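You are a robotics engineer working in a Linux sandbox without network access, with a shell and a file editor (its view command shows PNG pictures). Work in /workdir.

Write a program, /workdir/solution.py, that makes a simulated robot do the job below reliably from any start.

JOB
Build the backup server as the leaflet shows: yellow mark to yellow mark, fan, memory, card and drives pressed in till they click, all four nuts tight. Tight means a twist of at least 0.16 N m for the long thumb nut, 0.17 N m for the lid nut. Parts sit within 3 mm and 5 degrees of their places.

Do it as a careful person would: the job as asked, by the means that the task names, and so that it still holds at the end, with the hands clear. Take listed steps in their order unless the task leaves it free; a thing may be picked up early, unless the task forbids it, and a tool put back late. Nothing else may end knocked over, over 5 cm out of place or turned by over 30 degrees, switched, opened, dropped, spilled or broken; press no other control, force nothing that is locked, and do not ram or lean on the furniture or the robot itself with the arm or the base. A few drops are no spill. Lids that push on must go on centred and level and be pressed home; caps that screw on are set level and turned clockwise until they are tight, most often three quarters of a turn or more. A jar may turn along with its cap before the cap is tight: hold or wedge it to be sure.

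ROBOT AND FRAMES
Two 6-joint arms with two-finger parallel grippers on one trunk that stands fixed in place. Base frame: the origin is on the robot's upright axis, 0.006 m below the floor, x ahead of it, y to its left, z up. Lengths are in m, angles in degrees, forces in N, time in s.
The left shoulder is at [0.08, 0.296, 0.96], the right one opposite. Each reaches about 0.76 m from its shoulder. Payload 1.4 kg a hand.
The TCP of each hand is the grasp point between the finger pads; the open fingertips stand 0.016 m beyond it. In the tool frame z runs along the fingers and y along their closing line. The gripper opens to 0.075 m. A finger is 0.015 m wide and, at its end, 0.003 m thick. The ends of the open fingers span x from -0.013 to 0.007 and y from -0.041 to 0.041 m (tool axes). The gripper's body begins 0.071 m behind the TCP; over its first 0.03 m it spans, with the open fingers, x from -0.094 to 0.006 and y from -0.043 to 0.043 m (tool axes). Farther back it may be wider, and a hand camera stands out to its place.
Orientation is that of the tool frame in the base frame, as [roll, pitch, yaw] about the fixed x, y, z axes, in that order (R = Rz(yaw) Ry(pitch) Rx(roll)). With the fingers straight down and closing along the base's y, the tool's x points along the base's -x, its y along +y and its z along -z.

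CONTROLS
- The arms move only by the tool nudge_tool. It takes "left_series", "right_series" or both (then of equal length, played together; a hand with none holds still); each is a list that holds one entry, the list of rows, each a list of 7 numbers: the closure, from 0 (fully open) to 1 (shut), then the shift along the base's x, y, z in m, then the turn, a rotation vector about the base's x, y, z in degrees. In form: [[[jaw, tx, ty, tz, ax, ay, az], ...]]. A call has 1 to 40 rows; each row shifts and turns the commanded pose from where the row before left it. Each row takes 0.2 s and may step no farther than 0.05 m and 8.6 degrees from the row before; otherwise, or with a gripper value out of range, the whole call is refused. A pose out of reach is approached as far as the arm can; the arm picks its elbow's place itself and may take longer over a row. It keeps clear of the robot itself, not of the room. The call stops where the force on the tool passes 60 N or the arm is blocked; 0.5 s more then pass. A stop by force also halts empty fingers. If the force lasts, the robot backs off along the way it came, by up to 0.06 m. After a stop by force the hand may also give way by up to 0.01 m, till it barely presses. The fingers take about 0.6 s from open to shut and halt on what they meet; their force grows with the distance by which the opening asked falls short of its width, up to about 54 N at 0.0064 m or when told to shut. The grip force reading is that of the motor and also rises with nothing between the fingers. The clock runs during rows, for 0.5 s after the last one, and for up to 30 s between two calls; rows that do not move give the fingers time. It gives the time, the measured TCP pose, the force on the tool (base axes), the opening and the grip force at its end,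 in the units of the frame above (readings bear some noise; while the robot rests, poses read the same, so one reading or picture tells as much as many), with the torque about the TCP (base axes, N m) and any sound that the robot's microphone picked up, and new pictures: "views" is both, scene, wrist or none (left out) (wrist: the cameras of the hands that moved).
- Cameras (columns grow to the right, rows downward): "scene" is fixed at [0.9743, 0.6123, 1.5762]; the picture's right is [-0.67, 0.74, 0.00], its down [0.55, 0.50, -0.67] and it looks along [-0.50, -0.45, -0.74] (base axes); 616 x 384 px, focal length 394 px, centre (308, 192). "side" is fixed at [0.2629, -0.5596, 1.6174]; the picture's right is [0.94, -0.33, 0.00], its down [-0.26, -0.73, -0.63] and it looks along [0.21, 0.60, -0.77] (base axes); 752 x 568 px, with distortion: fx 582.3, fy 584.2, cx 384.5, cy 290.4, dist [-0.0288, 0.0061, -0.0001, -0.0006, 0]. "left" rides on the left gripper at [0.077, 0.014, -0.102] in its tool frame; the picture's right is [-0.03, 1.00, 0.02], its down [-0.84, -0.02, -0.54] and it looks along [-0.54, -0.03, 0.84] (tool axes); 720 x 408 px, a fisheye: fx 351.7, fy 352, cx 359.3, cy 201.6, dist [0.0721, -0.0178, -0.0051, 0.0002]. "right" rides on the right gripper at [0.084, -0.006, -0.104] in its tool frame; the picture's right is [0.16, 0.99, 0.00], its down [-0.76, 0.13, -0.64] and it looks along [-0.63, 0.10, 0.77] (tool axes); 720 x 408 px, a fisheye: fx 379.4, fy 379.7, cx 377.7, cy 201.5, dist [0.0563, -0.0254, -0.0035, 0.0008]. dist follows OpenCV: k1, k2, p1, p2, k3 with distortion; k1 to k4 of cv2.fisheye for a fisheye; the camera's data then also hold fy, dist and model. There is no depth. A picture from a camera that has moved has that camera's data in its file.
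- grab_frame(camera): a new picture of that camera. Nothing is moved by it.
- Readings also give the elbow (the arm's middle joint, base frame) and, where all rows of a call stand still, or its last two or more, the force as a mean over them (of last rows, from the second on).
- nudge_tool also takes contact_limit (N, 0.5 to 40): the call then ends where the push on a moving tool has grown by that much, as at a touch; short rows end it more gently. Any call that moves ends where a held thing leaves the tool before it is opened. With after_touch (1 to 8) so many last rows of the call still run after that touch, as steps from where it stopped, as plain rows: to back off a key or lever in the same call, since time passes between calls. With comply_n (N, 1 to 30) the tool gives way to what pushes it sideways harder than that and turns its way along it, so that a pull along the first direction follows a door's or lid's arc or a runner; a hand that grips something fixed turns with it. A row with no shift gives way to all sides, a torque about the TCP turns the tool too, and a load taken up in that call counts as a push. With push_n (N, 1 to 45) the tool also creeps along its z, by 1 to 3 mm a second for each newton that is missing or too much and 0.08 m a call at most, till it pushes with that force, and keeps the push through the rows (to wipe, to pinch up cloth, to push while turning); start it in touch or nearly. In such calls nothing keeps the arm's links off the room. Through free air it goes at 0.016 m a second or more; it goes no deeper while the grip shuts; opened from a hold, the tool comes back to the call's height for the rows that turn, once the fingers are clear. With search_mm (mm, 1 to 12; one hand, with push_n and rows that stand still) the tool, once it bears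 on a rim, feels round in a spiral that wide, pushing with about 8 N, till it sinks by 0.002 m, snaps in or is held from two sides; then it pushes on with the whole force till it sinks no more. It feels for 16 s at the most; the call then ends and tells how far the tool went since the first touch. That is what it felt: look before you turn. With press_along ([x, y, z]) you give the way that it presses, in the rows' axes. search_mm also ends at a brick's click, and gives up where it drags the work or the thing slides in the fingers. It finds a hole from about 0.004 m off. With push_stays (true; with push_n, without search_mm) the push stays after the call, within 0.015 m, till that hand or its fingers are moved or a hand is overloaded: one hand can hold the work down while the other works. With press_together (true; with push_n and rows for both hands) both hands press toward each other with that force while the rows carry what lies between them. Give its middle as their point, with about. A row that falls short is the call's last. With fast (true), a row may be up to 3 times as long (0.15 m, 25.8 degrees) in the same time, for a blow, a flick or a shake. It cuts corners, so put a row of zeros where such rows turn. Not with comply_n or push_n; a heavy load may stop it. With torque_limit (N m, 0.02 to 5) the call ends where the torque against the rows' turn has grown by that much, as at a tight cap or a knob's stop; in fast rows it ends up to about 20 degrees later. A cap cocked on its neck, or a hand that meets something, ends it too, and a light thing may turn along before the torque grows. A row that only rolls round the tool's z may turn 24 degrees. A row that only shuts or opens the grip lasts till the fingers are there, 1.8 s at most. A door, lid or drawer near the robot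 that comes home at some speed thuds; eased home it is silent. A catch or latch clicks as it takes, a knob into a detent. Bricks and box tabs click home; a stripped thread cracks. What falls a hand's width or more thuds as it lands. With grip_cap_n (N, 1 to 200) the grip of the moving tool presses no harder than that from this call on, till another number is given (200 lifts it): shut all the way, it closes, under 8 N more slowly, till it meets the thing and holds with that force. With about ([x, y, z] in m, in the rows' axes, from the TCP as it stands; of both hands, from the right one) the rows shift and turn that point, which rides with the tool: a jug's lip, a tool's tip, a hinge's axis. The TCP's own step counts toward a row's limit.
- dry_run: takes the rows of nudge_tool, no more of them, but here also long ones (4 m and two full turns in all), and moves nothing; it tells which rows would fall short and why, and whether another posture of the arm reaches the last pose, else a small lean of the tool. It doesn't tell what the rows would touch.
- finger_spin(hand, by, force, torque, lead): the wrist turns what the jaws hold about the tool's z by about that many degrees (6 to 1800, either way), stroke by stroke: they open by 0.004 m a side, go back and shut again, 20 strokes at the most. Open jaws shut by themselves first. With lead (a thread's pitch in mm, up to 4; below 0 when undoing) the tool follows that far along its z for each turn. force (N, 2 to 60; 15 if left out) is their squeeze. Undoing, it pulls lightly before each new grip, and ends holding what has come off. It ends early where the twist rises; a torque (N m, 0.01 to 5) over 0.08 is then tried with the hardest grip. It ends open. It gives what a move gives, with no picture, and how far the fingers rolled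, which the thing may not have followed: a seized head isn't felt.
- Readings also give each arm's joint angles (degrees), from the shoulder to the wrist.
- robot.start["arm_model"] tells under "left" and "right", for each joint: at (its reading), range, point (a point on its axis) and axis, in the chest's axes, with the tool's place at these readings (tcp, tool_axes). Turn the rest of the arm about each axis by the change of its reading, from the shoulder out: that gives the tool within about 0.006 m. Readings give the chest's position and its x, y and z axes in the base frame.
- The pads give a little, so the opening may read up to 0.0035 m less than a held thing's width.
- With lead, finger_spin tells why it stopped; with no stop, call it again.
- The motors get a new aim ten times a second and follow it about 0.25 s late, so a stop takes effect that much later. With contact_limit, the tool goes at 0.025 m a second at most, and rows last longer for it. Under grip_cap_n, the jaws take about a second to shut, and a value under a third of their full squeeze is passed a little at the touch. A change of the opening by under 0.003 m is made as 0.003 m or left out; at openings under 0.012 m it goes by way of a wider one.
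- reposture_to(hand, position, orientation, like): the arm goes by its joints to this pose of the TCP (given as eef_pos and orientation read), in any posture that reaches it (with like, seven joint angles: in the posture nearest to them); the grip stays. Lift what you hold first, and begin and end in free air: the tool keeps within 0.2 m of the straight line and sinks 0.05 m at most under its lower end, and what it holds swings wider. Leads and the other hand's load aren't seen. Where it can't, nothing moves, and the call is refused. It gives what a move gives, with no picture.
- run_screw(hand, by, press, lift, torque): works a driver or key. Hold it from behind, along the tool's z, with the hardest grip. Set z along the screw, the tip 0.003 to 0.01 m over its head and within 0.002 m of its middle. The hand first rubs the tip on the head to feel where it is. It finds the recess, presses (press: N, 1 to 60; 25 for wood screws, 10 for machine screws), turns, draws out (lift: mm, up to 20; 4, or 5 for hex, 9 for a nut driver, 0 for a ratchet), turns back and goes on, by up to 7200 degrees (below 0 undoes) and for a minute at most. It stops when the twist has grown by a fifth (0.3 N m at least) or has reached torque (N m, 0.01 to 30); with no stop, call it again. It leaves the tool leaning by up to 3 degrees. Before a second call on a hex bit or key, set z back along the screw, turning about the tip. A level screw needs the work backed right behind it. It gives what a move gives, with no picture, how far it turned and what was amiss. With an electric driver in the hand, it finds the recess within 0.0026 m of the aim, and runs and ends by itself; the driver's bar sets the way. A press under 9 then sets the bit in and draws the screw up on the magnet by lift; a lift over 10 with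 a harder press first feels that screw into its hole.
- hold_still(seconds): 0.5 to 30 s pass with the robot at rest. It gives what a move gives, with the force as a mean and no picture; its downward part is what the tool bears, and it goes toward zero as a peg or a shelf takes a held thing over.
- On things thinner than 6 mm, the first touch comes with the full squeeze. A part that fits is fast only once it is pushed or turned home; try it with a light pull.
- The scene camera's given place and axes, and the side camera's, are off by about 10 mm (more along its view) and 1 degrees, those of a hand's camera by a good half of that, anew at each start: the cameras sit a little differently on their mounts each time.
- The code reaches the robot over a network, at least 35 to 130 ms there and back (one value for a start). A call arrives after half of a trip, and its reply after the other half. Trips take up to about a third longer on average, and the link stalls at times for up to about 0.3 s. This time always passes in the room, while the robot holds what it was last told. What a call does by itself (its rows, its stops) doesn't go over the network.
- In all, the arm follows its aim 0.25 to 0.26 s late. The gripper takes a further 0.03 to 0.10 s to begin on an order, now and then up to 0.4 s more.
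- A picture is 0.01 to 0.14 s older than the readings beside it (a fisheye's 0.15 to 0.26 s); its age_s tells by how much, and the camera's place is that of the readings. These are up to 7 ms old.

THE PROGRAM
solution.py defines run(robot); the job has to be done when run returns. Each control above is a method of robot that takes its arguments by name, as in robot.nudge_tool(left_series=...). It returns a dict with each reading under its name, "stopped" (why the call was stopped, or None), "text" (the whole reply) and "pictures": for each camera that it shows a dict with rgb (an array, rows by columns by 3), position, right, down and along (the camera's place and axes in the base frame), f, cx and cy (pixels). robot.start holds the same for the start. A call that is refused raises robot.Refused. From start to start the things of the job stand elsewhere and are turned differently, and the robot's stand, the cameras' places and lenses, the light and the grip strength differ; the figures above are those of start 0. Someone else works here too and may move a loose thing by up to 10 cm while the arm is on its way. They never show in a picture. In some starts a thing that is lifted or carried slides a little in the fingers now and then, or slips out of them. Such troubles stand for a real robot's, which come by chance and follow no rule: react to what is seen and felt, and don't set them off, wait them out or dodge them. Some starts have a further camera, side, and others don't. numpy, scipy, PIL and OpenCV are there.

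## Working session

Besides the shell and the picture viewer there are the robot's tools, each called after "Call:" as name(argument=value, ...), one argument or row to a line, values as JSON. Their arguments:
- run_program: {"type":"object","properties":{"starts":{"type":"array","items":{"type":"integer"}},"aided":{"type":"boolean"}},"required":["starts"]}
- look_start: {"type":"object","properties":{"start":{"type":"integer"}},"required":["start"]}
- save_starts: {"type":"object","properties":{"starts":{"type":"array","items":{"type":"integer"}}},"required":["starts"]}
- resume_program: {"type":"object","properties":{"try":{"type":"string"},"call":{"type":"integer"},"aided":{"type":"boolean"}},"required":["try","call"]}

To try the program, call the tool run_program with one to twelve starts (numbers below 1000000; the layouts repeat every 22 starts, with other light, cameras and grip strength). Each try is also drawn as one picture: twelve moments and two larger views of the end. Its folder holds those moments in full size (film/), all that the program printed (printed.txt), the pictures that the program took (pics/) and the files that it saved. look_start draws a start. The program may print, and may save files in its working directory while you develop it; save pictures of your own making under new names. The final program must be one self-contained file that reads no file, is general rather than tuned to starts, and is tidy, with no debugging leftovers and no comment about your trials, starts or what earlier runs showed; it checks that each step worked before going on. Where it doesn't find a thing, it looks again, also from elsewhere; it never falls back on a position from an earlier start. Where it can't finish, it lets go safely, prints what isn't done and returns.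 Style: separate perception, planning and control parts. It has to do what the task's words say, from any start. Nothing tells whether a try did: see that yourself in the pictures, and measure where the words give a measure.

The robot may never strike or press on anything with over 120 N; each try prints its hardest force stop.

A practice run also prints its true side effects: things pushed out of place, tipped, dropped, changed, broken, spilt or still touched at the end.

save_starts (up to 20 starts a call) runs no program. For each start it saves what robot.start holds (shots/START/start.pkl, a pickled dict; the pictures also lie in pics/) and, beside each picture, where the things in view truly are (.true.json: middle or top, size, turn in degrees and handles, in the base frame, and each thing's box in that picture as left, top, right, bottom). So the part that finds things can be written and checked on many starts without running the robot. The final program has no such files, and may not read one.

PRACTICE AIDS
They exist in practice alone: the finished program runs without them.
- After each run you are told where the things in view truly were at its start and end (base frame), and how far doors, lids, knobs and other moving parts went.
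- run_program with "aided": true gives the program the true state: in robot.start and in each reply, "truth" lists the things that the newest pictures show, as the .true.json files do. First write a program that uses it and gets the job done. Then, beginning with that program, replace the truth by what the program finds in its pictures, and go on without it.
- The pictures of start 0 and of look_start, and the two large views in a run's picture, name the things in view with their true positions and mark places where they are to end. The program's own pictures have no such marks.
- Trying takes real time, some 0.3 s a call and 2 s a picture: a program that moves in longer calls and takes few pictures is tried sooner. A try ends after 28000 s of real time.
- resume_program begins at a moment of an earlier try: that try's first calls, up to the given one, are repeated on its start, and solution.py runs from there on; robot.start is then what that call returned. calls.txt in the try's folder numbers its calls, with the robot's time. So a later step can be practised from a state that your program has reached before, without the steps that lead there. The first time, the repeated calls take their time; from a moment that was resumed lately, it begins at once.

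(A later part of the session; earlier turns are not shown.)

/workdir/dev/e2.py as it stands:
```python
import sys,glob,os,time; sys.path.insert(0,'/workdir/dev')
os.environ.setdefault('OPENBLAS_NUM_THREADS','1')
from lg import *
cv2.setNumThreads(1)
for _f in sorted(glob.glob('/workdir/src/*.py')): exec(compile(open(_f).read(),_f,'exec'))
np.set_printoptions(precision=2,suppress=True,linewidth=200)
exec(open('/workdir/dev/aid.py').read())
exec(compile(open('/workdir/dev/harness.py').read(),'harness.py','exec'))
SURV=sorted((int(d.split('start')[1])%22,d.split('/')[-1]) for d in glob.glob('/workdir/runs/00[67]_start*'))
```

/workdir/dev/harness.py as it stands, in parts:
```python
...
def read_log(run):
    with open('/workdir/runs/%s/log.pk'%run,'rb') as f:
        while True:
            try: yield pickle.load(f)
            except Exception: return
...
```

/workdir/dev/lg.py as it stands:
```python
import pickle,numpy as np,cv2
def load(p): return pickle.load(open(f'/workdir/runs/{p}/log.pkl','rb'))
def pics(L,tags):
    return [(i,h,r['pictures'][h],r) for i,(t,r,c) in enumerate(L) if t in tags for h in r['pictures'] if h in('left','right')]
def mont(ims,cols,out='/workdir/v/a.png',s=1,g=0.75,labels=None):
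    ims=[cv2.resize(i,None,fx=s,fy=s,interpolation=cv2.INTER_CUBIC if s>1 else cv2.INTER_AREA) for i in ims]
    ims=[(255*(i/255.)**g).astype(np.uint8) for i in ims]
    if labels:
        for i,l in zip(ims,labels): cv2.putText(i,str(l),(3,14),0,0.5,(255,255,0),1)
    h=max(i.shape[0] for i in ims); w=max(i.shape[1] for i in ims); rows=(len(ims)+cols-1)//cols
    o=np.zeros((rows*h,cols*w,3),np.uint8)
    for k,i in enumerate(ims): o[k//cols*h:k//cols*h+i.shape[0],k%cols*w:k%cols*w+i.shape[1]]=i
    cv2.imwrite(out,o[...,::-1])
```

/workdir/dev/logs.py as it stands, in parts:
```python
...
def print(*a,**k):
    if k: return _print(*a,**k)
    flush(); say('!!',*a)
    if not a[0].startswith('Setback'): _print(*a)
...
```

```bash
cd /workdir; cat src/h_paths.py src/i_grasps.py
```

```text
# =============================================================================
# Planning: room for the hands, and ways between poses
# =============================================================================

class Setback(Exception):
    """A step has not worked, or can't be done as things stand."""


FULL_OPENING = 0.075
FINGER_REACH = 16 * MM
NEAR = 0.025
TRUNK = Body(Model([box((-200, 125), 240, (0, 1050), ROOM)], spacing=500), np.eye(4), 1.0)


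@lru_cache(maxsize=None)
def hand_spheres(arm, opening, swelling=0.04):
    """Spheres (x, y, z, radius) that fill the hand at an opening in mm, swollen away from the fingertips."""
    edges = hand_model(arm.side, opening).points / MM
    tips = edges[:, 2] > -8
    rows = [(*point, 0) for point in np.vstack([thinned(edges[tips], 5), thinned(edges[~tips], 12)])]
    filling = ((-5, 3, -5, 3), (-6, 5, -20, 5), (-22, 3, -20, 3), (-5, 9, -36, 8), (-22, 6, -36, 5),
               (-38, 4, -40, 3), (-4, 13, -54, 11), (-20, 13, -56, 9), (-3, 12, -71, 12))
    rows += [(x, a * (y + opening / 2), z, radius) for (x, y, z, radius), a in pairs(filling, SIDES)]
    rows += [(x, y, -82, 12) for x, y in pairs(np.linspace(-85, -2, 6), np.linspace(-34, 34, 5))]
    rows += [(-44, 0, z, radius) for z, radius in ((-120, 48), (-165, 42), (-200, 42))]
    lens = carry(arm.camera.local, [(a * 0.012, 0, -0.014) for a in SIDES]) / MM
    rows += [(*point, 22) for point in lens] + [(x, 0, -120, 20) for x in (20, 50)]
    rows = np.array(rows) * MM
    rows[:, 3] += swelling * np.minimum(FINGER_REACH - rows[:, 2], 0.1)
    return rows


def placed(spheres, poses):
    """The spheres carried to each of the poses."""
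    result = np.empty((len(poses),) + spheres.shape, np.float32)
    result[..., :3], result[..., 3] = carry(poses, spheres[:, :3]), spheres[:, 3]
    return result


def skin_spheres(thing, pose=np.eye(4)):
    return np.pad(carry(pose, thing.kind.model.skin * thing.scale), ((0, 0), (0, 1)))


def arm_spheres(arm, angles, opening):
    """Spheres that fill the forearm and the hand with its load, for each row of angles."""
    poses, joints = arm.linkage.forward(angles + arm.linkage.offsets.values)
    shares = np.linspace(0, 1, 6)[:, None]
    forearm = joints[2, 0, :, None] * shares + joints[3, 0, :, None] * (1 - shares)
    spheres = [hand_spheres(arm, round(opening / MM))] + ([skin_spheres(arm.load, arm.load.local)] if arm.load else [])
    return np.concatenate([placed(np.vstack(spheres), arm.linkage.pose_at(angles)),
                           np.pad(forearm, ((0, 0), (0, 0), (0, 1)), constant_values=0.045)], 1)


def taken_by(arm):
    return arm_spheres(arm, arm.linkage.angles[None], arm.opening)[0]


def gaps(spheres, bodies):
    """For each row of spheres its least gap to the bodies, up to NEAR."""
    flat = spheres.reshape(-1, 4)
    result = np.full(len(flat), NEAR)
    bottoms = flat[:, 2] - flat[:, 3]
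    for model, pose, scale in bodies:
        corners = carry(pose, model.corners * scale)
        low, high = corners.min(0) - NEAR, corners.max(0) + NEAR
        near = np.flatnonzero(bottoms < high[2])
        x, y, _, radii = flat[near].T
        near = near[(x + radii > low[0]) & (x - radii < high[0]) & (y + radii > low[1]) & (y - radii < high[1])]
        if len(near):
            radii = flat[near, 3]
            apart = model.distance(carry(inverse(pose), flat[near, :3]) / scale, (NEAR + radii.max()) / scale)
            result[near] = np.minimum(result[near], apart * scale - radii)
    return result.reshape(spheres.shape[:2]).min(1)


def sphere_gaps(rows, others):
    """For each row of spheres its least gap to those of the other arm, up to NEAR; thick parts count as thicker."""
    def close_to(spheres, group):
        low, high = (group[:, :3] - group[:, 3:]).min(0), (group[:, :3] + group[:, 3:]).max(0)
        return spheres[(np.maximum(low - spheres[:, :3], spheres[:, :3] - high) < spheres[:, 3:] + NEAR).all(1)]

    result, others = np.full(len(rows), NEAR), others * (1, 1, 1, 1.35)
    for index, row in enumerate(rows * (1, 1, 1, 1.35)):
        mine, theirs = close_to(row, others)[:, None], close_to(others, row)
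        result[index] = (norm(mine[..., :3] - theirs[:, :3]) - mine[..., 3] - theirs[:, 3]).min(initial=NEAR)
    return result


def hand_gaps(arm, poses, openings, bodies, swelling=0.04):
    """The least gap between the hand and the bodies at each pose, with its opening."""
    openings = np.broadcast_to(np.round(np.minimum(openings, FULL_OPENING) / MM).astype(int), len(poses))
    result = np.zeros(len(poses))
    for opening in np.unique(openings):
        chosen = np.flatnonzero(openings == opening)
        for batch in np.array_split(chosen, 1 + len(chosen) // 400):
            result[batch] = gaps(placed(hand_spheres(arm, opening, swelling), poses[batch]), bodies)
    return result


def strain(arm, poses, reserve=1.0):
    """A cost that grows near the joints' limits; it is infinite where less than the reserve is left."""
    angles = arm.linkage.angles_for(poses)
    slack = np.minimum(angles - JOINT_LOW, JOINT_HIGH - angles) / (3, 3, 10, 2.5, 4, 4)
    return np.where(slack.min(-1) >= reserve, np.exp(0.5 - 0.5 * np.maximum(slack, 0)).sum(-1), np.inf)


def outward(arm, point):
    """The level direction from the arm's root to a point."""
    return unit((point - arm.linkage.root) * (1, 1, 0))


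def polar_pose(arm, inward, radius, height, tilt=0, lean=0, roll=0):
    """A tool pose by its bearing and distance from the arm's root, mirrored for the left arm."""
    mirror = -arm.side
    place = shift(*arm.linkage.root[:2], height) @ turn(Z, mirror * inward) @ shift(radius)
    return place @ turn(Y, -tilt) @ turn(X, mirror * lean) @ turn(Z, mirror * roll) @ turn(Y, 180)


def raised(arm, pose, height, reserve=1.0):
    """The pose that much higher, tilted or drawn in as little as the arm needs to get there."""
    away = outward(arm, pose[:3, 3])
    choices = sorted(pairs((0, 6, -6, 12, -12, 20, -20, 35), (0, 0.015, 0.04, 0.09)), key=lambda c: abs(c[0]) + 400 * c[1])
    for tilt, pull in choices:
        result = shift(*Z * height - away * pull) @ turned_about(pose, pose[:3, 3], np.cross(away, Z), tilt)
        if np.isfinite(strain(arm, result, reserve)):
            return result
    return pose


def joint_line(arm, start, end, stride):
    """Angles from start (left out) to end, in steps that move the hand by about the stride."""
    steps = steps_through(arm.linkage.forward(np.linspace(start, end, 7))[0])
    count = int(6 * max(norm(steps[:, :3]).max(), 0.2 * norm(steps[:, 3:]).max()) / stride) + 1
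    return np.linspace(start, end, count + 1)[1:]


def route(scene, arm, goal, opening):
    """Joint angles to pass through, so that the tool comes to the goal without touching anything."""
    if not np.isfinite(strain(arm, goal, 0)):
        raise Setback(f'the {arm.name} arm cannot reach that far')
    neighbour, opening = taken_by(scene.other(arm)), max(opening, arm.opening)
    bodies = scene.bodies(without=[arm.load]) + [TRUNK]
    heights = 0.03, 0.06, 0.1, 0.15, 0.21
    sides = [[end] + [raised(arm, end, height) for height in heights] for end in (arm.linkage.pose, goal)]
    stops = arm.linkage.angles_for(np.array(sides[0] + sides[1]))
    first, last = 0, len(sides[0])
    stops[first] = arm.linkage.angles
    drawn_in = (stops[first] + stops[last]) / 2
    drawn_in[1:4] = arm.linkage.angles_for(polar_pose(arm, 0, 0.28, 0.98))[1:4]
    stops = np.vstack([stops, drawn_in])
    places = arm.linkage.pose_at(stops)[:, :3, 3]

    def room(angles):
        spheres = arm_spheres(arm, angles, opening)
        return np.minimum(gaps(spheres, bodies), sphere_gaps(spheres, neighbour))

    at_ends = room(stops[[first, last]])

    @lru_cache(maxsize=None)
    def shortfall(a, b):
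        if a == b:
            return 0.0
        angles = joint_line(arm, stops[a], stops[b], 0.018)
        from_ends = norm(arm.linkage.pose_at(angles)[:, None, :3, 3] - places[[first, last]])
        return (np.minimum(0.02, (at_ends + 0.2 * from_ends).min(1) - 2 * MM) - room(angles)).max()

    ways = [(first, a, via, b, last) for a, b in pairs(range(last), range(last, 2 * last)) for via in (a, 2 * last)]
    ways.sort(key=lambda way: norm(np.diff(places[list(way)], axis=0)).sum())
    for allowance in 0, 0.005, 0.011:
        for way in ways:
            if all(shortfall(way[k], way[k + 1]) <= allowance for k in (0, 3, 1, 2)):
                return stops[list(dict.fromkeys(way))]
    raise Setback(f'the {arm.name} arm finds no free way')


def vantages(scene, arm, points, elevations, distances):
    """Tool poses, best first, from which the arm's camera sees the points, and from another side than the other's."""
    other, middle = scene.other(arm), points.mean(0)
    bearings = turn(Z, np.arange(0, 360, 20))[:, None] @ turn(Y, 90 + np.array(elevations)) @ turn(Z, -90)
    eyes = (shift(*middle) @ bearings.reshape(-1, 1, 4, 4) @ np.array([shift(z=-d) for d in distances])).reshape(-1, 4, 4)
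    bodies, seen = scene.bodies(without=[arm.load]), 0.0
    for point in points:
        blockers = [body._replace(pose=shift(*-point) @ body.pose) for body in bodies + [other.body()]]
        seen = seen + np.isinf(cast(blockers, unit(eyes[:, :3, 3] - point))[0]) / len(points)
    alike = eyes[:, :3, 2] @ unit(middle - other.camera.pose[:3, 3])
    costs = 2 * np.square(alike) - 2 * np.log(seen + 0.05) + 15 * norm(eyes[:, :3, 3] - middle)
    tools = eyes[:, None] @ turn(Z, np.arange(0, 360, 30)) @ turn(X, -18) @ inverse(arm.camera.local)
    costs, tools = (costs[:, None] + 0.5 * strain(arm, tools)).ravel(), tools.reshape(-1, 4, 4)
    neighbour = taken_by(other) + (0, 0, -0.015, 0.005)
    order = np.argsort(costs)[:np.isfinite(costs).sum()]
    for batch in np.array_split(order, 1 + len(order) // 40):
        spheres = arm_spheres(arm, arm.linkage.angles_for(tools[batch]), FULL_OPENING)
        for index in np.flatnonzero(gaps(spheres, bodies + [TRUNK]) > 0.02):
            if sphere_gaps(spheres[index][None], neighbour)[0] > 0.02:
                yield tools[batch[index]]


# =============================================================================
# Planning: grasps
# =============================================================================

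# Tool poses in a thing's axes, the widths between the fingers, and how much worse than the best each is.
Grasps = namedtuple('Grasps', 'poses widths costs')
Hold = namedtuple('Hold', 'arm pose width')
APPROACH = 0.035
PICK_SPREAD, RELEASE_SPREAD = 0.016, 0.007


@lru_cache(maxsize=None)
def grasps_of(arm, kind, scale):
    """All the ways in which the hand can close on a kind of thing."""
    rows = []
    for (middle, width, line, bites, cost), sign, lean in pairs(kind.pinches, SIDES, range(-180, 180, 10)):
        along = turn(line, lean)[:3, :3] @ (-X if line is Z else -Z)
        for rank, bite in enumerate(bites):
            pose = shift(*np.array(middle) * scale * MM + along * (bite * MM - FINGER_REACH))
            pose[:3, :3] = np.array([np.cross(sign * line, along), sign * line, along]).T
            if sign > 0 or not kind.round:
                rows.append((pose, width * scale * MM, cost + 0.5 * rank))
    poses, widths, costs = map(np.array, zip(*rows))
    body = [Body(kind.model, np.eye(4), scale)]
    free = hand_gaps(arm, poses, widths + 3 * MM, body) > -0.5 * MM
    for back in 0.5 * APPROACH, APPROACH:
        free &= hand_gaps(arm, poses @ shift(z=-back), widths + PICK_SPREAD, body) > 0
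    return Grasps(poses[free], widths[free], costs[free])


def holding_costs(arm, poses, openings, bodies, rise, squeeze=0.0):
    """How awkward tool poses (any array of them) are to come to, to close or open at, and to rise from."""
    costs = strain(arm, poses) + 0.3 * strain(arm, poses @ shift(z=-APPROACH), 0.3) + 0.3 * strain(arm, shift(z=rise) @ poses, 0.3)
    openings = np.broadcast_to(openings, costs.shape)
    for back in 0, 0.7 * APPROACH:
        left = np.isfinite(costs)
        costs[left] += np.where(hand_gaps(arm, poses[left] @ shift(z=-back), openings[left], bodies) > -squeeze, 0, np.inf)
    left = np.isfinite(costs)
    costs[left] += np.logaddexp(0, -hand_gaps(arm, poses[left], openings[left], bodies, 0.16) / (2.5 * MM))
    return costs


def slant(poses):
    """How far the fingers are from pointing straight down, in degrees."""
    return np.degrees(np.arccos(np.clip(-poses[..., 2, 2], -1, 1)))


def grasps_for(arm, thing):
    return grasps_of(arm, thing.kind, round(thing.scale * 50) / 50)


def present_hold(arm):
    return Hold(arm, inverse(arm.load.local), arm.opening + 2 * MM)


def twins_of(thing):
    """The turns that leave a thing as it is; a round one's begin where its y is level."""
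    up = thing.pose[2, :3]
    return thing.kind.twins @ turn(Z, heading(up) if thing.kind.round else 0)


def pick_costs(scene, arm, part):
    """For each grasp the cost of taking the part from where it lies, and the tool's pose in the part's axes."""
    grasps, bodies = grasps_for(arm, part), scene.bodies(without=[part])
    costs, poses = np.full(len(grasps.costs), np.inf), grasps.poses.copy()
    for wedge in 0, 8, -8, 16, -16, 24, -24:
        extra = 0.6 * (wedge / 8) ** 2
        if costs.min() > extra + 1.5:
            pads = shift(z=6 * MM)
            trials = twins_of(part)[:, None] @ grasps.poses @ pads @ turn(X, wedge) @ inverse(pads)
            found = holding_costs(arm, part.pose @ trials, grasps.widths + PICK_SPREAD, bodies, 0.03) + extra
            found += np.square(slant(part.pose @ trials) / 60)
            better = found.min(0) < costs
            costs[better], poses[better] = found.min(0)[better], trials[found.argmin(0), range(len(costs))][better]
    return costs + grasps.costs, poses


def seat_costs(scene, arm, part, seat, poses, widths):
    """For each twin of the part and each grasp the cost of putting the part into the seat."""
    tools = scene.seat_pose(seat) @ part.kind.twins[:, None] @ poses
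    bodies = scene.bodies(without=[part])
    costs = holding_costs(arm, tools, widths + RELEASE_SPREAD, bodies, (seat.depth + 10) * MM, 3 * MM)
    off_centre = norm(carry(poses, [FINGER_REACH * Z])[:, 0, :2])
    return costs + np.square(slant(tools) / 16) + seat.clicks * np.square(off_centre / 0.022)


def widest_stroke(scene, nut, seat):
    """The hold on a nut, and the falling angles about its stud, with which a hand can turn it farthest at a go."""
    bodies, pinch = scene.bodies(without=[nut]), nut.kind.pinches[0]
    angles, options = np.arange(720, 0, -15), []
    for arm, lean in pairs(scene.arms, (0, 8, 16)):
        tips = (pinch.middle[2] * scene.scale - pinch.bites[0]) * MM
        hold = Hold(arm, shift(z=tips) @ turn(Y, 180 - lean) @ shift(z=-FINGER_REACH), pinch.width * scene.scale * MM)
        poses = scene.seat_pose(seat) @ turn(Z, angles) @ hold.pose
        costs = holding_costs(arm, poses, hold.width + PICK_SPREAD, bodies, 0.01)
        for first, last in itertools.combinations(range(len(angles)), 2):
            options.append((costs[first:last + 1].sum() / 3 - (last - first), hold, angles[first:last + 1]))
    cost, hold, angles = cheapest(options)
    if not np.isfinite(cost):
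        raise Setback(f'no hand can turn the {nut.kind.name}')
    return hold, angles


def touch_on(scene, part, seat, aside=np.zeros(3)):
    """The hold in which shut fingertips stand best on the top of a part, crosswise if it is narrow."""
    top = shift(*aside + part.kind.model.corners[:, 2].max() * scene.scale * Z)
    poses = top @ turn(Z, range(0, 360, 15))[:, None] @ turn(Y, range(150, 211, 10)) @ shift(z=-FINGER_REACH)
    poses, bodies = poses.reshape(-1, 4, 4), scene.bodies(without=[part])
    costs = np.array([holding_costs(arm, part.pose @ poses, 0.0, bodies, 0.02) for arm in scene.arms])
    costs += np.square(slant(poses) / 12) + 2 * np.square(poses[:, :3, 0] @ unit(np.array(seat.slot, float)))
    if not np.isfinite(costs.min()):
        raise Setback(f'no hand gets to the top of the {part.kind.name}')
    side, index = np.unravel_index(costs.argmin(), costs.shape)
    return Hold(scene.arms[side], poses[index], 0.0)
```

```bash
cd /workdir; cat src/j_itinerary.py src/k_frame.py
```

```text
# =============================================================================
# Planning: a part's way to its seat, by way of the table or the other hand if need be
# =============================================================================

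DETOUR = 6.0
SEAT, SET_DOWN, HAND_OVER = 'seat', 'set down', 'hand over'
# The cost of the whole way, the hold it begins with, what is done first, and with which twin, resting pose or hold.
Move = namedtuple('Move', 'cost hold action target')
ON_EDGE = MEMORY, CARD, DRIVE
UNFIT = {SET_DOWN: (PROCESSOR, *ON_EDGE), HAND_OVER: (LID,)}
AROUND_HAND = np.moveaxis(np.mgrid[-160:170:6, -110:110:6, -290:80:6], 0, -1).astype(np.float32) * MM


def reach_costs(arm, places):
    """How awkward it is to take hold of something at each of these places from above."""
    tilts = np.arange(0, 60, 8)
    poses = turn(Z, heading((places - arm.linkage.root).T))[:, None] @ turn(Y, 180 - tilts)
    poses[..., :3, 3] = places[:, None] + 0.04 * Z
    return (strain(arm, poses) + np.square(tilts / 16)).min(1)


def resting_poses(scene, part, giver, takers, bodies):
    """Poses in which the giver can stand a part in the open for one of the takers (each with its cost), and their costs."""
    def disc(radius):
        return cv2.getStructuringElement(cv2.MORPH_ELLIPSE, (2 * int(radius / CELL) + 1,) * 2)

    heights = ground(bodies, CHART + scene.table.pose[:3, 3])
    level = cv2.morphologyEx(heights, cv2.MORPH_GRADIENT, disc(part.kind.model.corners.max(0)[:2].min() + 0.012)) < 1.5 * MM
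    floor = (heights < scene.table.pose[2, 3] + 0.01) & (ground([scene.frame.body()], CHART) == 0)
    if scene.lid.parent is scene.frame:
        floor |= abs(heights - scene.lid.pose[2, 3]) < 6 * MM
    aside, boards = CHART @ scene.edge[:3, 1], [thing.middle @ scene.edge[:3, 1] for thing in scene.things[:3] if thing.found]
    cells = 3 * np.argwhere((level & floor & (aside > min(boards) - 0.1) & (aside < max(boards) + 0.1))[::3, ::3])
    places = (CHART + heights[..., None] * Z)[tuple(cells.T)]
    turns = turn(Z, range(0, 360, 15))
    feet = places[:, None, None] + carry(turns, thinned(part.kind.model.skin * (1, 1, 0), 0.012))
    under = np.ravel_multi_index(np.rint((feet - CHART[0, 0]) / CELL).astype(int).T[:2], heights.shape, 'clip').T
    costs = np.min([reach_costs(arm, places) + cost for arm, cost in takers.items()], 0)[:, None]
    costs = costs + np.exp(np.minimum(scene.overhang(feet).max(-1) / 0.006 + 3, 9))
    for margin, weight in (0.01, 3000), (0.028, 80), (0.055, 25):
        costs += weight * np.maximum(cv2.dilate(heights, disc(margin)).ravel()[under].max(-1) - places[:, 2:] - MM, 0)
    chosen = []
    for index in np.argsort(costs.min(1) + 0.4 * reach_costs(giver, places))[:300]:
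        if len(chosen) < 8 and all(norm(places[index] - places[other]) > 0.04 for other in chosen):
            chosen.append(index)
    poses = np.array([shift(*places[index]) for index in chosen])[:, None] @ turns
    return poses.reshape(-1, 4, 4), costs[chosen].ravel()


def set_down_costs(scene, arm, part, poses, widths, takers, bodies):
    """For each grasp the least cost of standing the part somewhere for a taker, and the pose for that."""
    rests, costs = resting_poses(scene, part, arm, takers, bodies)
    rests, costs = (array[costs <= costs.min() + 12] for array in (rests, costs))
    costs = costs[:, None] + holding_costs(arm, rests[:, None] @ poses, widths + PICK_SPREAD, bodies, 0.02, MM)
    costs += np.square(slant(poses) / 40)
    return costs.min(0), rests[costs.argmin(0)]


@lru_cache(maxsize=None)
def room_round(arm):
    """The gap to the half-open hand, at each point of a grid in the tool's axes."""
    room = np.ones(AROUND_HAND.shape[:3], np.float32)
    for sphere in hand_spheres(arm, 24).astype(np.float32):
        room = np.minimum(room, norm(AROUND_HAND - sphere[:3]) - 1.35 * sphere[3])
    return room


def meeting_poses(scene):
    """Poses, turned every way, that a part may have between the two hands."""
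    random, poses = np.random.default_rng(0), np.tile(np.eye(4), (6000, 1, 1))
    poses[:, :3, :3] = Rotation.from_quat(random.standard_normal((len(poses), 4))).as_matrix()
    poses[:, :3, 3] = random.uniform((0.3, -0.1, 0.17), (0.48, 0.1, 0.26), (len(poses), 3))
    return scene.table.pose @ poses


def meeting_ease(scene, arm, poses):
    """How easily (0 to 1) the arm holds a part, for each grasp and each meeting pose."""
    meetings = meeting_poses(scene)
    costs = [strain(arm, meetings @ pose) + 0.3 * strain(arm, meetings @ (pose @ shift(z=-APPROACH))) for pose in poses]
    return np.exp(-np.float32(costs))


def meeting_pose(scene, giving, taking):
    """Where a part can best pass from one hold to the other."""
    holds, bodies = (giving, taking), scene.bodies(without=[giving.arm.load]) + [TRUNK]
    ease = np.prod([meeting_ease(scene, hold.arm, [hold.pose])[0] for hold in holds], 0)
    for pose in meeting_poses(scene)[np.argsort(-ease)[:np.count_nonzero(ease)]]:
        a, b = (arm_spheres(arm, arm.linkage.angles_for(pose @ grasp @ [shift(), shift(z=-APPROACH)]), width + PICK_SPREAD)
                for arm, grasp, width in holds)
        if gaps(np.hstack([a, b]), bodies).min() > 0.02 and sphere_gaps(a, b[0]).min() > 0:
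            return pose
    raise Setback('the hands have no room to meet')


class Itinerary:
    """What it costs to get a part into a seat from any grasp: at once, by setting it down, or by handing it over."""

    def __init__(self, scene, part, seat):
        self.scene, self.part, self.seat = scene, part, seat
        self.grasps, self.direct = {}, {}
        sides = turn(Z, (0, 90, 180, 270) if part.kind.round else (0,))
        for arm in scene.arms:
            poses, widths, costs = grasps_for(arm, part)
            self.grasps[arm] = Grasps((sides[:, None] @ poses).reshape(-1, 4, 4), *np.tile([widths, costs], len(sides)))
            self.direct[arm] = np.tile(self.seating(arm, poses, widths)[0] + costs, len(sides))

    def seating(self, arm, poses, widths):
        """For each grasp the cost of seating the part with it, and the twin of the seat for that."""
        costs = seat_costs(self.scene, arm, self.part, self.seat, poses, widths)
        return costs.min(0), self.part.kind.twins[costs.argmin(0)]

    @cached_property
    def ease(self):
        return {arm: meeting_ease(self.scene, arm, grasps.poses) for arm, grasps in self.grasps.items()}

    def handovers(self, arm, poses, ease):
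        """The cost of passing the part from each of these grasps to each of the other hand's."""
        other, rows = self.scene.other(arm), []
        for pose in poses:
            spheres = placed(hand_spheres(other, 24), inverse(pose) @ self.grasps[other].poses)
            cells = np.moveaxis(spheres[..., :3] - AROUND_HAND[0, 0, 0], -1, 0) / (6 * MM)
            rows.append((map_coordinates(room_round(arm), cells, order=1, cval=1) - 1.35 * spheres[..., 3]).min(1))
        choice = ease @ self.ease[other].T
        costs = DETOUR + 8 * np.exp(-np.array(rows) / (7 * MM)) + 1 / (choice + 0.01)
        return np.where((np.array(rows) > 3 * MM) & (choice > 0.1), costs, np.inf)

    @cached_property
    def relayed(self):
        """For each grasp the cost of getting to the seat with up to two handovers."""
        left, right = self.scene.arms
        links, costs = self.handovers(left, self.grasps[left].poses, self.ease[left]), self.direct
        for _ in range(2):
            onward = {left: (links + costs[right]).min(1), right: (links.T + costs[left]).min(1)}
            costs = {arm: np.minimum(self.direct[arm], self.grasps[arm].costs + onward[arm]) for arm in onward}
        return costs

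    def handing_over(self, arm, poses, widths):
        """For each grasp the cost of getting to the seat by way of the other hand, and that hand's hold."""
        other = self.scene.other(arm)
        costs = self.handovers(arm, poses, meeting_ease(self.scene, arm, poses)) + self.relayed[other]
        return costs.min(1), [Hold(other, self.grasps[other].poses[k], self.grasps[other].widths[k]) for k in costs.argmin(1)]

    def setting_down(self, arm, poses, widths):
        """For each grasp the cost of getting to the seat by way of the table, and the resting pose."""
        takers = {taker: costs.min() + DETOUR for taker, costs in self.direct.items()}
        return set_down_costs(self.scene, arm, self.part, poses, widths, takers, self.scene.bodies(without=[self.part]))

    def best_move(self, starts):
        """The best first move from any of these grasps, given for each arm."""
        moves = [Move(np.inf, None, None, None)]
        floor = min(costs.min() for costs in self.direct.values()) + min([np.inf] + [grasps.costs.min() for grasps in starts.values()])
        ways = (SEAT, self.seating, 0), (SET_DOWN, self.setting_down, DETOUR + 1), (HAND_OVER, self.handing_over, 2 * DETOUR)
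        for (action, onward, least), (arm, (poses, widths, costs)) in pairs(ways, starts.items()):
            if cheapest(moves).cost > floor + least and self.part.kind not in UNFIT.get(action, ()):
                further, targets = onward(arm, poses, widths)
                best = np.argmin(costs + further)
                moves.append(Move(costs[best] + further[best], Hold(arm, poses[best], widths[best]), action, targets[best]))
        return cheapest(moves)

    def from_rest(self):
        starts = {}
        for arm in self.scene.arms:
            costs, poses = pick_costs(self.scene, arm, self.part)
            able = np.isfinite(costs)
            if able.any():
                starts[arm] = Grasps(poses[able], grasps_for(arm, self.part).widths[able], costs[able])
        return self.best_move(starts)

    def from_hold(self, hold):
        return self.best_move({hold.arm: Grasps(hold.pose[None], np.array([hold.width]), np.zeros(1))})


# =============================================================================
# Planning: where the frame has to stand
# =============================================================================

FRAME_BLOCK = Model([box(130, 98, (0, 110), BLACK)], spacing=500)


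def footprint_gaps(thing, poses, bodies):
    spheres = skin_spheres(thing)
    low, high = spheres.min(0), spheres.max(0)
    rim = (np.minimum(spheres - low, high - spheres)[:, :2].min(1) < MM) & (spheres[:, 2] < 6 * MM)
    return gaps(placed(spheres[rim], poses), bodies)


def building_costs(scene, poses):
    """How awkward the whole build is with the frame at each of these poses."""
    total = np.zeros(len(poses))
    for seat, part in zip(SEATS, scene.parts):
        best = np.full(len(poses), 35.0)
        for arm in scene.arms:
            grasps = grasps_for(arm, part)
            picks = pick_costs(scene, arm, part)[0] if part.found and not part.kind.round else 0 * grasps.costs
            good = (slant(grasps.poses) < 35) & (grasps.costs < 0.4)
            tools = shift(*np.array(seat.place) * MM * scene.scale) @ part.kind.twins[::3 if part.kind.round else 1, None]
            tools = poses[:, None, None] @ (shift(z=0.02) @ tools @ grasps.poses[good])
            costs = 2 * strain(arm, tools) + np.square(slant(tools) / (8 if part.kind.round else 16))
            best = np.minimum(best, (costs + np.minimum(picks[good], DETOUR * (2.5 if part.kind in UNFIT[SET_DOWN] else 1))).min((1, 2)))
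        total += best
    return total


def swept(way):
    """The poses all along a way of the frame."""
    legs = [between(a, b, int(norm(step_between(a, b) * (1, 1, 0, 0, 0, 0.15)) / 0.012) + 1) for a, b in zip(way, way[1:])]
    return np.concatenate(legs)


def in_the_way(scene, way):
    """The loose parts that the frame would run into, or end up crowding."""
    def crowded(part):
        room = footprint_gaps(scene.frame, np.array([way[0], *swept(way)]), [part.body()])
        return room.min() < min(room[0] - 2 * MM, 0.02 if part.parent is scene.table else 0.006)

    return [part for part in scene.loose_parts() if part is not scene.lid and crowded(part)]


def frame_way(scene):
    """Poses through which the frame can slide to where the arms reach its seats best; none if it stands well enough."""
    frame = scene.frame
    fixed = [thing.body() for thing in (scene.board, scene.lid_board, scene.lid) if thing.found] + [scene.leaflet_body()]

    def moved(xs, ys, turns):
        steps = np.array([(x, y, 0, 0, 0, np.radians(angle)) for x, y, angle in pairs(xs, ys, turns)])
        poses = np.array([stepped(frame.pose, step) for step in steps])
        on_table = scene.overhang(carry(poses, FRAME.model.corners * scene.scale)).max(1) < -0.012
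        return poses[on_table], footprint_gaps(frame, poses[on_table], fixed), norm(steps[on_table] * (1, 1, 0, 0, 0, 0.15))

    def reached(start, poses, costs):
        needed = min(footprint_gaps(frame, start[None], fixed)[0] - MM, 6 * MM)
        for index in np.argsort(costs):
            if footprint_gaps(frame, between(start, poses[index], 12), fixed).min() > needed:
                yield costs[index], poses[index]

    poses, room, length = moved(np.arange(-0.04, 0.011, 0.01), np.arange(-0.04, 0.041, 0.01), range(-24, 25, 4))
    freed = next(reached(frame.pose, poses, 0.1 * length - room), (0, frame.pose))[1]
    x, y = frame.pose[:2, 3]
    poses, room, length = moved(np.arange(0.32, 0.57, 0.015) - x, np.arange(-0.16, 0.21, 0.015) - y, range(-42, 43, 6))
    poses, length = poses[room > 0.008], length[room > 0.008]
    staying, *costs = building_costs(scene, np.array([frame.pose, *poses]))
    options = [(staying - 4, [])]
    for cost, goal in itertools.islice(reached(freed, poses, costs + 8 * length), 40):
        way = [frame.pose, freed, goal]
        options.append((cost + sum(2 if part.kind.round else 5 for part in in_the_way(scene, way)), way))
    return cheapest(options)[1]


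def way_aside(scene, part, way, hold=None):
    """The hold (unless it is given) and the resting pose with which a part is best put out of the frame's way."""
    bodies = scene.bodies(without=[part]) + [Body(FRAME_BLOCK, pose, scene.scale) for pose in swept(way)[::-4]]
    options = [(np.inf, None, None)]
    for arm in [hold.arm] if hold else scene.arms:
        costs, poses = (np.zeros(1), hold.pose[None]) if hold else pick_costs(scene, arm, part)
        best = np.argsort(costs)[:20]
        widths = np.array([hold.width]) if hold else grasps_for(arm, part).widths[best]
        onward, rests = set_down_costs(scene, arm, part, poses[best], widths, dict.fromkeys(scene.arms, 0), bodies)
        options += [(cost, Hold(arm, *grasp), rest) for cost, rest, *grasp in zip(costs[best] + onward, rests, poses[best], widths)]
    cost, hold, rest = cheapest(options)
    if not np.isfinite(cost):
        raise Setback(f'the {part.kind.name} cannot be put out of the way')
    return hold, rest


def post_grasps(scene, way):
    """For each arm the tool's pose, in the frame's axes, in which it can hold a post all along the way."""
    bodies, options = scene.bodies(without=[scene.frame]), []
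    for arm in scene.arms:
        grasps = grasps_for(arm, scene.frame)
        poses = grasps.poses.copy()
        poses[:, :2, 3] *= scene.scale / (round(scene.scale * 50) / 50)
        costs = holding_costs(arm, np.array(way)[:, None] @ poses, 0.04, bodies, 0.03).max(0)
        costs += np.square((slant(poses) - 20) / 35)
        options.append([(costs[k], poses[k]) for k in np.argsort(costs)[:40] if np.isfinite(costs[k])])

    def cost(choice):
        (left_cost, left), (right_cost, right) = choice
        return left_cost + right_cost + 10 * abs((way[0] @ (left + right))[1, 3] / 2 - way[0][1, 3])

    for choice in sorted(pairs(*options), key=cost):
        grasps = {arm: pose for arm, (_, pose) in zip(scene.arms, choice)}
        if norm(step_between(*grasps.values())[:3]) > 0.1:
            left, right = (arm_spheres(arm, arm.linkage.angles_for(way @ pose), 0.04) for arm, pose in grasps.items())
            if min(sphere_gaps(a[None], b)[0] for a, b in zip(left, right)) >= NEAR:
                return grasps
    raise Setback('the posts of the frame are out of reach')
```

```bash
cd /workdir; cat > dev/sy.sh <<'E'
# sy.sh RUN START FROMCALL TOCALL : say.txt between calls
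awk -v a=$3 -v b=$4 '{ if (match($0,/#[0-9]+/)) n=substr($0,RSTART+1,RLENGTH-1)+0; if (n>=a && n<=b) print }' /workdir/runs/$1_start$2/say.txt | sed 's/  */ /g; s/\[ /[/g; s/ \]/]/g; s/Setback: //' | cut -c1-${5:-170}
E
sh dev/sy.sh 016 62 376 508
```

```text
* pick #376 modul r(lean 10 off 2 wedge 0) slant 12
 #378 look r:modul 0.87/150 d1.6
 #381 look r:modul 0.87/217 d4.2
 miss [0.9 0.5 -0.2 0.1 -0.3 -0.2]
 width 5.4/6.2 53.4
 #388 look MISS modul
 #389 look MISS modul
 in hand [0.7 -0. 0.5 0. 0.3 -0.]
 vantage True el 22 d 0.29 apart 102 cpu 0.1
== checkpoint ov5 call 391 t 687.2 cpu 96
 #392 look r:frame 0.71/255 d3.7 l:frame 0.77/227 d2.9 r:sink 0.79/132 d0.3 l:sink 0.95/138 d0.7 r:modul 0.84/100 d4.7 l:modul 0.89/205 d1.6
 was [6.2 -3. 32.1] est [12. -5.5 37. -0.1 -1.9 0.2] true [12. -5.9 39.8 0. 2.]
 #397 look r:frame 0.67/211 d2.2 l:frame 0.78/209 d1.0 r:sink 0.80/130 d0.3 l:sink 0.97/137 d0.6 r:modul 0.85/98 d0.2 l:modul 0.94/214 d1.0
 was [-0.4 0.7 22.4] est [0.9 0.1 24.7 0.7 0.1 -0.2] true [0.5 0.7 27.3 0. 1.]
 #398 look r:frame 0.70/219 d0.3 l:frame 0.78/212 d0.4 r:sink 0.82/131 d0.2 l:sink 0.95/140 d0.4 r:modul 0.88/99 d0.2 l:modul 0.94/217 d0.7
 was [0.9 0.1 24.7] est [1.1 0.2 25. 0.8 0.2 -0.3] true [0.5 0.7 27.3 0. 1.]
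 #403 look r:frame 0.75/168 d1.2 l:frame 0.74/178 d0.2 r:sink 0.73/117 d0.4 l:sink 0.97/138 d0.4 r:modul 0.93/99 d0.1 l:modul 0.95/216 d0.4
 was [1. -1.3 9.4] est [1.7 -2.3 9. -0.3 -0.3 0.3] true [1.3 -2.3 10.6 0. 0.]
 #408 look r:frame 0.69/179 d1.8 l:frame 0.75/181 d0.4 r:sink 0.87/119 d0.4 l:sink 0.97/140 d0.2 r:modul 0.97/98 d0.1 l:modul 0.97/214 d0.8
 was [2.3 -0.6 9.5] est [2.8 -2.4 10.2 -0.2 -0.4 -0.] true [2.3 -2. 11.6 0. 0.]
 #413 look r:frame 0.75/164 d1.0 l:frame 0.75/179 d0.3 r:sink 0.75/116 d0.1 l:sink 0.97/140 d0.6 r:modul 0.80/98 d0.1 l:modul 0.95/218 d0.6
 was [0. 0.1 11.2] est [1.7 -1. 10.3 0.1 -0. 0.1] true [1. -1.3 11.6 0. 0.]
 strokes 5 z 6.9 7.3 6.0 5.7 5.7
 #424 look r:frame 0.74/153 d2.8 l:frame 0.72/178 d0.3 r:sink 0.75/124 d0.3 l:sink 0.96/138 d0.9 r:modul 0.77/98 d0.1 l:modul 0.95/211 d0.4
 was [-2. -1.1 5.7] est [0.1 -1. 7.9 0.2 -0.6 0.] true [-0.2 -0.6 9.5 0. 1.]
 strokes 1 z 6.3
 #431 look r:frame 0.74/169 d1.7 l:frame 0.66/191 d0.1 r:sink 0.76/125 d0.2 l:sink 0.97/138 d0.7 r:modul 0.92/98 d0.1 l:modul 0.91/213 d0.5
 was [0.3 -0.8 6.3] est [-0.2 -2.5 6.9 -0.2 -0.1 0.4] true [-0.7 -2.9 8.5 0. 0.]
 strokes 1 z 7.2
 #438 look r:frame 0.78/148 d1.2 l:frame 0.70/177 d0.2 r:sink 0.79/121 d0.1 l:sink 0.95/138 d1.2 r:modul 0.91/98 d0.2 l:modul 0.89/220 d0.2
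 was [0.2 1. 7.2] est [0.4 0.7 8.4 -0.2 0. -0.1] true [0.5 0.7 9.5 -1. 0.]
 press -12.0 [0. -0.3 -3.2 0.1 0.3 -0.1] [4.5 4.2 12.]
 press -22.0 [-0.3 -0.5 -7.4 -0.1 0.6 -0.] [-3.4 -2.1 20.3]
 press -32.0 [-3.3 -2.4 -16.8 -0.7 1.8 0.1] [-4.4 -0.8 29.7]
 #442 nudge_tool stopped in row 1 (right hand): the force on the tool passed its limit at 60 N (the readings are from after the stop); the commanded pose is now the measu
!! stopped in row 1 (right hand): the force on the tool passed its limit at 60 N (the readings are from after the stop).
 #446 look r:modul 0.91/98 d0.7
 vantage True el 23 d 0.29 apart 111 cpu 0.1
== checkpoint ov5 call 448 t 750.2 cpu 103
 #449 look r:frame 0.70/148 d5.2 l:frame 0.71/198 d6.5 r:sink 0.84/117 d0.2 l:sink 0.96/139 d1.2 r:modul 0.82/99 d0.4 l:modul 0.94/141 d1.1
 was [4.3 -3.3 2.8] est [-0.6 0.1 1.8 -0.4 -0.2 0.1] true [-0.6 0.4 3.3 0. 1.]
 #454 look r:sink 0.76/133 d10.9 l:sink 0.92/214 d6.7 r:modul 0.83/98 d0.9 l:modul 0.75/185 d4.4 MISS frame
 was [2.3 -2.5 20.6] est [3.7 -2.1 20.2 -0.8 0.1 -0.1] true [0.3 5. 11.6 0. 1.]
 #457 look r:sink 0.69/139 d1.9 l:sink 0.91/226 d2.6 r:modul 0.84/99 d0.7 l:modul 0.72/191 d0.7 MISS frame
 was [-1.1 -0.4 20.] est [-0.4 -1.5 20.1 -0.5 -0.3 1.] true [-0.6 4.7 10.6 0. 1.]
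 #458 look r:sink 0.63/148 d2.4 l:sink 0.93/222 d0.9 r:modul 0.80/99 d0.5 l:modul 0.78/165 d0.9 MISS frame
 was [-0.4 -1.5 20.1] est [0.2 -2.3 20. -0.5 -0.4 0.5] true [-0.6 4.7 10.6 0. 1.]
 #463 look r:sink 0.60/125 d5.5 l:sink 0.93/205 d1.3 r:modul 0.90/72 d0.2 l:modul 0.72/224 d1.2 MISS frame
 was [1.2 1.4 11.3] est [1.6 1.2 10.4 -0. -0.2 0.4] true [-0.1 2.7 7.5 0. 0.]
 #468 look r:sink 0.68/122 d2.1 l:sink 0.94/203 d4.8 l:modul 0.79/166 d2.6 MISS frame
 was [1.2 -1.3 17.1] est [0.6 -0.8 18.1 -0.7 0. 0.9] true [-0.1 2.7 8.5 0. 0.]
 #473 look r:sink 0.51/149 d2.4 l:sink 0.94/193 d2.9 r:modul 0.60/73 d4.2 l:modul 0.83/169 d2.8 MISS frame
 was [0.9 -2.4 17.9] est [2.3 -0.6 14.4 -0.7 0.2 0.2] true [-0.4 3.7 9.5 0. 0.]
 strokes 5 z 5.5 1.0 -0.2 -0.3 -0.1
 #484 look r:frame 0.60/137 d3.2 l:frame 0.68/202 d1.1 l:sink 0.94/142 d7.7 r:modul 0.90/96 d0.3 l:modul 0.98/128 d1.0
 was [-2.2 1.7 -0.1] est [0.9 0.4 1.6 0.9 0. -0.2] true [-0.6 0.4 3.3 0. 1.]
 strokes 1 z -4.9
 #491 look l:frame 0.74/179 d0.5 r:sink 0.63/135 d8.4 l:sink 0.93/131 d4.2 r:modul 0.88/99 d0.9 l:modul 0.98/127 d3.7
 was [5.6 -3.9 -4.9] est [3.5 0.7 0.4 0. -0.6 -0.5] true [-0.3 -0.6 3.3 0. 1.]
 strokes 1 z -9.8
 #498 look l:frame 0.78/182 d0.6 l:sink 0.93/140 d0.8 r:modul 0.78/68 d0.6
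 was [4.9 -6.3 -9.8] est [4.7 -6.3 -9.4 -1. -2. 0.2] true [-0.3 -0.6 2.2 0. 1.]
 #504 nudge_tool stopped in row 3 (right hand): the arm was blocked; the commanded pose is now the measured one | 
!! stopped in row 3 (right hand): the arm was blocked.
 #508 look r:modul 0.89/99 d0.9
* hand over #508 l(lean 140 off 46 wedge 0)
```

```bash
cd /workdir; sed -n 1,200p dev/harness.py | head -90; grep -E '^ *(44[0-3])\b' runs/016_start62/calls.txt | cut -c1-300
```

```text
# dev harness: logging robot, aided acquisition, checkpoints
PART_KINDS=tuple(s.kind for s in SEATS)
import pickle,time,traceback,copyreg,sys,types
_mod=types.ModuleType('sol'); _mod.__dict__.update({k:v for k,v in globals().items() if isinstance(v,type)}); sys.modules['sol']=_mod
for _k,_v in list(globals().items()):
    if isinstance(_v,type) and _v.__module__ in(__name__,'builtins','sol') and _k==_v.__name__: _v.__module__='sol'
def _kind(n): return [v for v in globals().values() if isinstance(v,Kind) and v.name==n][0]
_kind.__module__='sol'; _mod._kind=_kind
Kind.__reduce__=lambda s:(_kind,(s.name,))
class D: truth=[]; n=0; t=0; quiet=False
def say(*a):
    with open('say.txt','a') as f: print(*a,file=f)
class LogRobot:
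    def __init__(s,robot):
        s.robot=robot; s.start=robot.start; s.Refused=robot.Refused; s.f=open('log.pk','wb'); s.note('start',{},robot.start)
    def note(s,name,kw,r):
        pickle.dump((name,kw,r),s.f); s.f.flush(); D.t=r.get('t',D.t); D.last=r
        if r.get('truth'): D.truth=r['truth']+[t for t in D.truth if sum(o['name']==t['name'] for o in r['truth'])<sum(k.name==t['name'] for k in PART_KINDS+(FRAME,))+(t['name'].endswith('board')) and not any(o['name']==t['name'] and norm(np.array(o['centre'])-t['centre'])<.012 for o in r['truth'])]
    def __getattr__(s,name):
        def f(**kw):
            r=getattr(s.robot,name)(**kw); D.n+=1; s.note(name,kw,r)
            ex=[l for l in r['text'].split('\n') if not l.startswith(('t:','left_','right_','left joints allow','right joints allow','chest','stops so far','stopped'))]
            if (ex or r.get('stopped')) and name!='grab_frame': say('   #%d'%D.n,name,r.get('stopped'),'|',' / '.join(ex)[:400])
            return r
        return f
def true_rel(scene,th):
    """true middle of a thing in the frame's axes (nominal mm), yaw, tilt"""
    f=[t for t in D.truth if t['name']=='server frame'][0]; s0=f['size'][0]/.26
    t=min((t for t in D.truth if t['name']==th.kind.name),key=lambda t:norm(th.middle-t['centre']))
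    p=carry(inverse(true_poses(f,FRAME,s0)[0]),t['centre'])/s0
    return np.r_[(p-turn(Z,t['yaw']-f['yaw'])[:3,:3]@th.kind.model.middle)*1000,wrapped(t['yaw']-f['yaw']),t['tilt']]
def checkpoint(obj,name):
    pickle.dump((obj,D.truth),open('ck_%s_%d.pkl'%(name,D.n),'wb')); say('== checkpoint',name,'call',D.n,'t',D.t,'cpu %.0f'%time.process_time())
Rig.__getstate__=lambda s:{k:v for k,v in s.__dict__.items() if k!='robot'}
def read_log(run):
    with open('/workdir/runs/%s/log.pk'%run,'rb') as f:
        while True:
            try: yield pickle.load(f)
            except Exception: return
class FakeRobot:
    """kinematics only"""
    class Refused(Exception): pass
    def __init__(s,scene):
        s.p={a.name:a.reading.copy() for a in scene.arms}; s.w={a.name:a.opening for a in scene.arms}; s.t=0; s.start=s.reply()
    def reply(s):
        from scipy.spatial.transform import Rotation as Ro
        r=dict(t=s.t,stopped=None,text='t:',pictures={})
        for h,p in s.p.items(): r.update({h+'_eef_pos':p[:3,3].tolist(),h+'_orientation':Ro.from_matrix(p[:3,:3]).as_euler('xyz',degrees=True),h+'_grip_width':s.w[h],h+'_ft_force':[0,0,0],h+'_mean force':[0,0,0],h+'_wrist_torque':[0,0,0],h+'_gripper_force':0})
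        return r
    def nudge_tool(s,**kw):
        k=3 if kw.get('fast') else 1
        for h in s.p:
            for row in kw.get(h+'_series',[[]])[0]:
                row=np.array(row); assert norm(row[1:4])<=.05*k and norm(row[4:])<=8.6*k and 0<=row[0]<=1,row
                s.p[h]=stepped(s.p[h],np.r_[row[1:4],np.radians(row[4:])]); s.w[h]=max(.075*(1-row[0]),getattr(D,'width',.01)*(row[0]==1)); s.t+=.2
        s.t+=.6; return s.reply()
    def finger_spin(s,**kw): return s.reply()
def restore(path):
    j,D.truth=pickle.load(open(glob.glob('/workdir/runs/'+path)[0],'rb')); return j
440 740.0 s nudge_tool
441 741.8 s nudge_tool
442 742.5 s nudge_tool
443 743.4 s nudge_tool
```

```bash
cd /workdir/dev; cat > cl.py <<'E'
# cl.py RUN_startK a b : calls a..b
import sys
from e2 import *
a,b=int(sys.argv[2]),int(sys.argv[3])
for n,(name,kw,r) in enumerate(read_log(sys.argv[1])):
    if a<=n<=b:
        for h in('left','right'):
            if h+'_series' in kw:
                rows=np.array(kw[h+'_series'][0]); print(n,h[0],len(rows),'j%.2f'%rows[-1,0],(rows[:,1:4].sum(0)*1e3).round(1),rows[:,4:].sum(0).round(1),(np.array(r[h+'_eef_pos'])*1e3).round(1),r[h+'_ft_force'],'w%.1f'%(1e3*r[h+'_grip_width']),(r['stopped'] or '')[:40],*re.findall('heard.*',r['text']))
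    if n>b: break
E
python cl.py 016_start62 438 446; cd ..; sh dev/sy.sh 016 45 400 442
```

```text
438 l 1 j0.00 [0. 0. 0.] [0. 0. 0.] [476.9 125.9 862.5] [-1.5, -0.6, 0.2] w75.0 
438 r 1 j1.00 [0. 0. 0.] [0. 0. 0.] [500.7   9.6 785.9] [-1.3, -1.6, 2.5] w5.4 
439 r 6 j1.00 [-16.7 -11.8 -38.7] [-3.   4.4 -0. ] [500.6   9.3 782.8] [4.5, 4.2, 12.0] w5.4 
440 r 6 j1.00 [-20.2 -14.7 -39.1] [-3.4  4.6  0.1] [500.    9.  778.7] [-3.4, -2.1, 20.3] w5.4 
441 r 6 j1.00 [-22.3 -16.  -36.6] [-3.2  4.5  0.1] [496.6   7.  769.4] [-4.4, -0.8, 29.7] w5.4 
442 r 5 j1.00 [ 62.9  45.7 126.8] [ 10.5 -14.7  -0.1] [501.1   9.9 779.1] [0.0, 0.0, 4.0] w5.4 stopped in row 1 (right hand): the force heard: snap
443 l 2 j0.00 [0. 0. 0.] [0. 0. 0.] [477.  126.2 862.6] [-0.3, -0.4, 0.2] w75.0 
444 l 4 j0.00 [-0.2 -1.2 36.1] [-0.1 -0.3 -0.4] [475.7 127.1 894.2] [-0.7, -0.7, -3.5] w75.0 
445 r 4 j1.00 [-12.   -8.4  35. ] [-0.  0. -0.] [494.6   5.8 781.4] [6.5, 4.2, -9.0] w5.4 
446 r 1 j1.00 [0. 0. 0.] [0. 0. 0.] [494.6   5.1 781.1] [7.2, 4.5, -6.2] w5.4 
 #401 look r:frame 0.70/138 d3.5 l:frame 0.71/228 d0.1 r:sink 0.67/89 d0.2 l:sink 0.72/65 d0.8 r:modul 0.72/125 d0.5 l:modul 0.86/129 d0.3
 was [2. 2.5 1.7] est [4.5 5. 2. 0.4 -0.2 -0.3] true [4.3 5.5 3.6 0. 1.]
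 strokes 1 z 8.6
 #408 look r:frame 0.73/150 d4.6 l:frame 0.80/208 d0.8 r:sink 0.63/89 d2.2 l:sink 0.74/69 d1.8 r:modul 0.84/117 d0.9 l:modul 0.84/223 d0.4
 was [-3.1 -2.4 8.6] est [0.2 0.6 7.9 -0.6 0.4 -0.1] true [0.3 1.3 9.8 0. 1.]
 press -12.0 [-1.9 0.6 -3.1 0.6 1.3 -0.1] [-5.9 -6.5 12.9]
 press -22.0 [-3. 0.1 -7.3 0.8 2. -0.2] [-5.1 -8. 22.7]
 press -32.0 [-7.3 -1.2 -14.8 0. 3.3 0.] [-4.5 -6.3 30.8]
 pressed #412 False
 #413 look r:frame 0.74/144 d7.8 l:frame 0.77/205 d0.6 r:sink 0.65/89 d0.4 l:sink 0.76/68 d0.2 r:modul 0.84/113 d2.5 l:modul 0.82/194 d0.9
 was [-4. -5.5 7.3] est [-0.3 0.3 6.4 -2.7 2.6 -0.5] true [1.3 1.3 7.7 0. 4.]
 strokes 1 z 7.0
 #420 look r:frame 0.77/160 d1.2 l:frame 0.74/204 d0.4 r:sink 0.60/83 d0.3 l:sink 0.76/67 d0.3 r:modul 0.81/118 d0.3 l:modul 0.91/225 d0.8
 was [-0.1 -2.5 7.] est [0.1 -1.1 8.1 0.9 0.1 -0.1] true [0.4 -0.8 9.8 0. 1.]
 press -12.0 [0.4 0. -3.5 0.5 0.2 0.1] [8. 3.3 12.4]
 press -22.0 [0.1 -0.3 -8.3 0.8 0.8 0.6] [-1.5 -4.5 21.7]
 press -32.0 [-3.4 -2.7 -17.7 0.2 1.7 0.6] [5.5 0.2 30.4]
 pressed #424 False
 #425 look r:frame 0.80/174 d1.8 l:frame 0.81/210 d0.2 r:sink 0.62/72 d0.5 l:sink 0.79/67 d0.3 r:modul 0.91/118 d0.2 l:modul 0.93/170 d1.5
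 was [-3.7 -11.5 8.6] est [-2.7 -15.2 9.1 -0.1 0.8 1.1] true [-3.2 -15.4 10.8 1. 2.]
 strokes 1 z -10.7
 #432 look l:frame 0.72/262 d0.2 l:sink 0.91/67 d0.2 r:modul 0.69/90 d0.2
 was [14.9 -22.2 -10.7] est [14.9 -22.2 -10.7 -4.8 -3.1 -0.2] true [10.1 -13.9 1.5 0. 4.]
 #438 nudge_tool stopped in row 4 (right hand): the arm was blocked (hand on something outside); the commanded pose is now the measured one | 
!! stopped in row 4 (right hand): the arm was blocked (hand on something outside).
 #442 look r:modul 0.90/72 d2.6
* hand over #442 l(lean 100 off 14 wedge 0)
```

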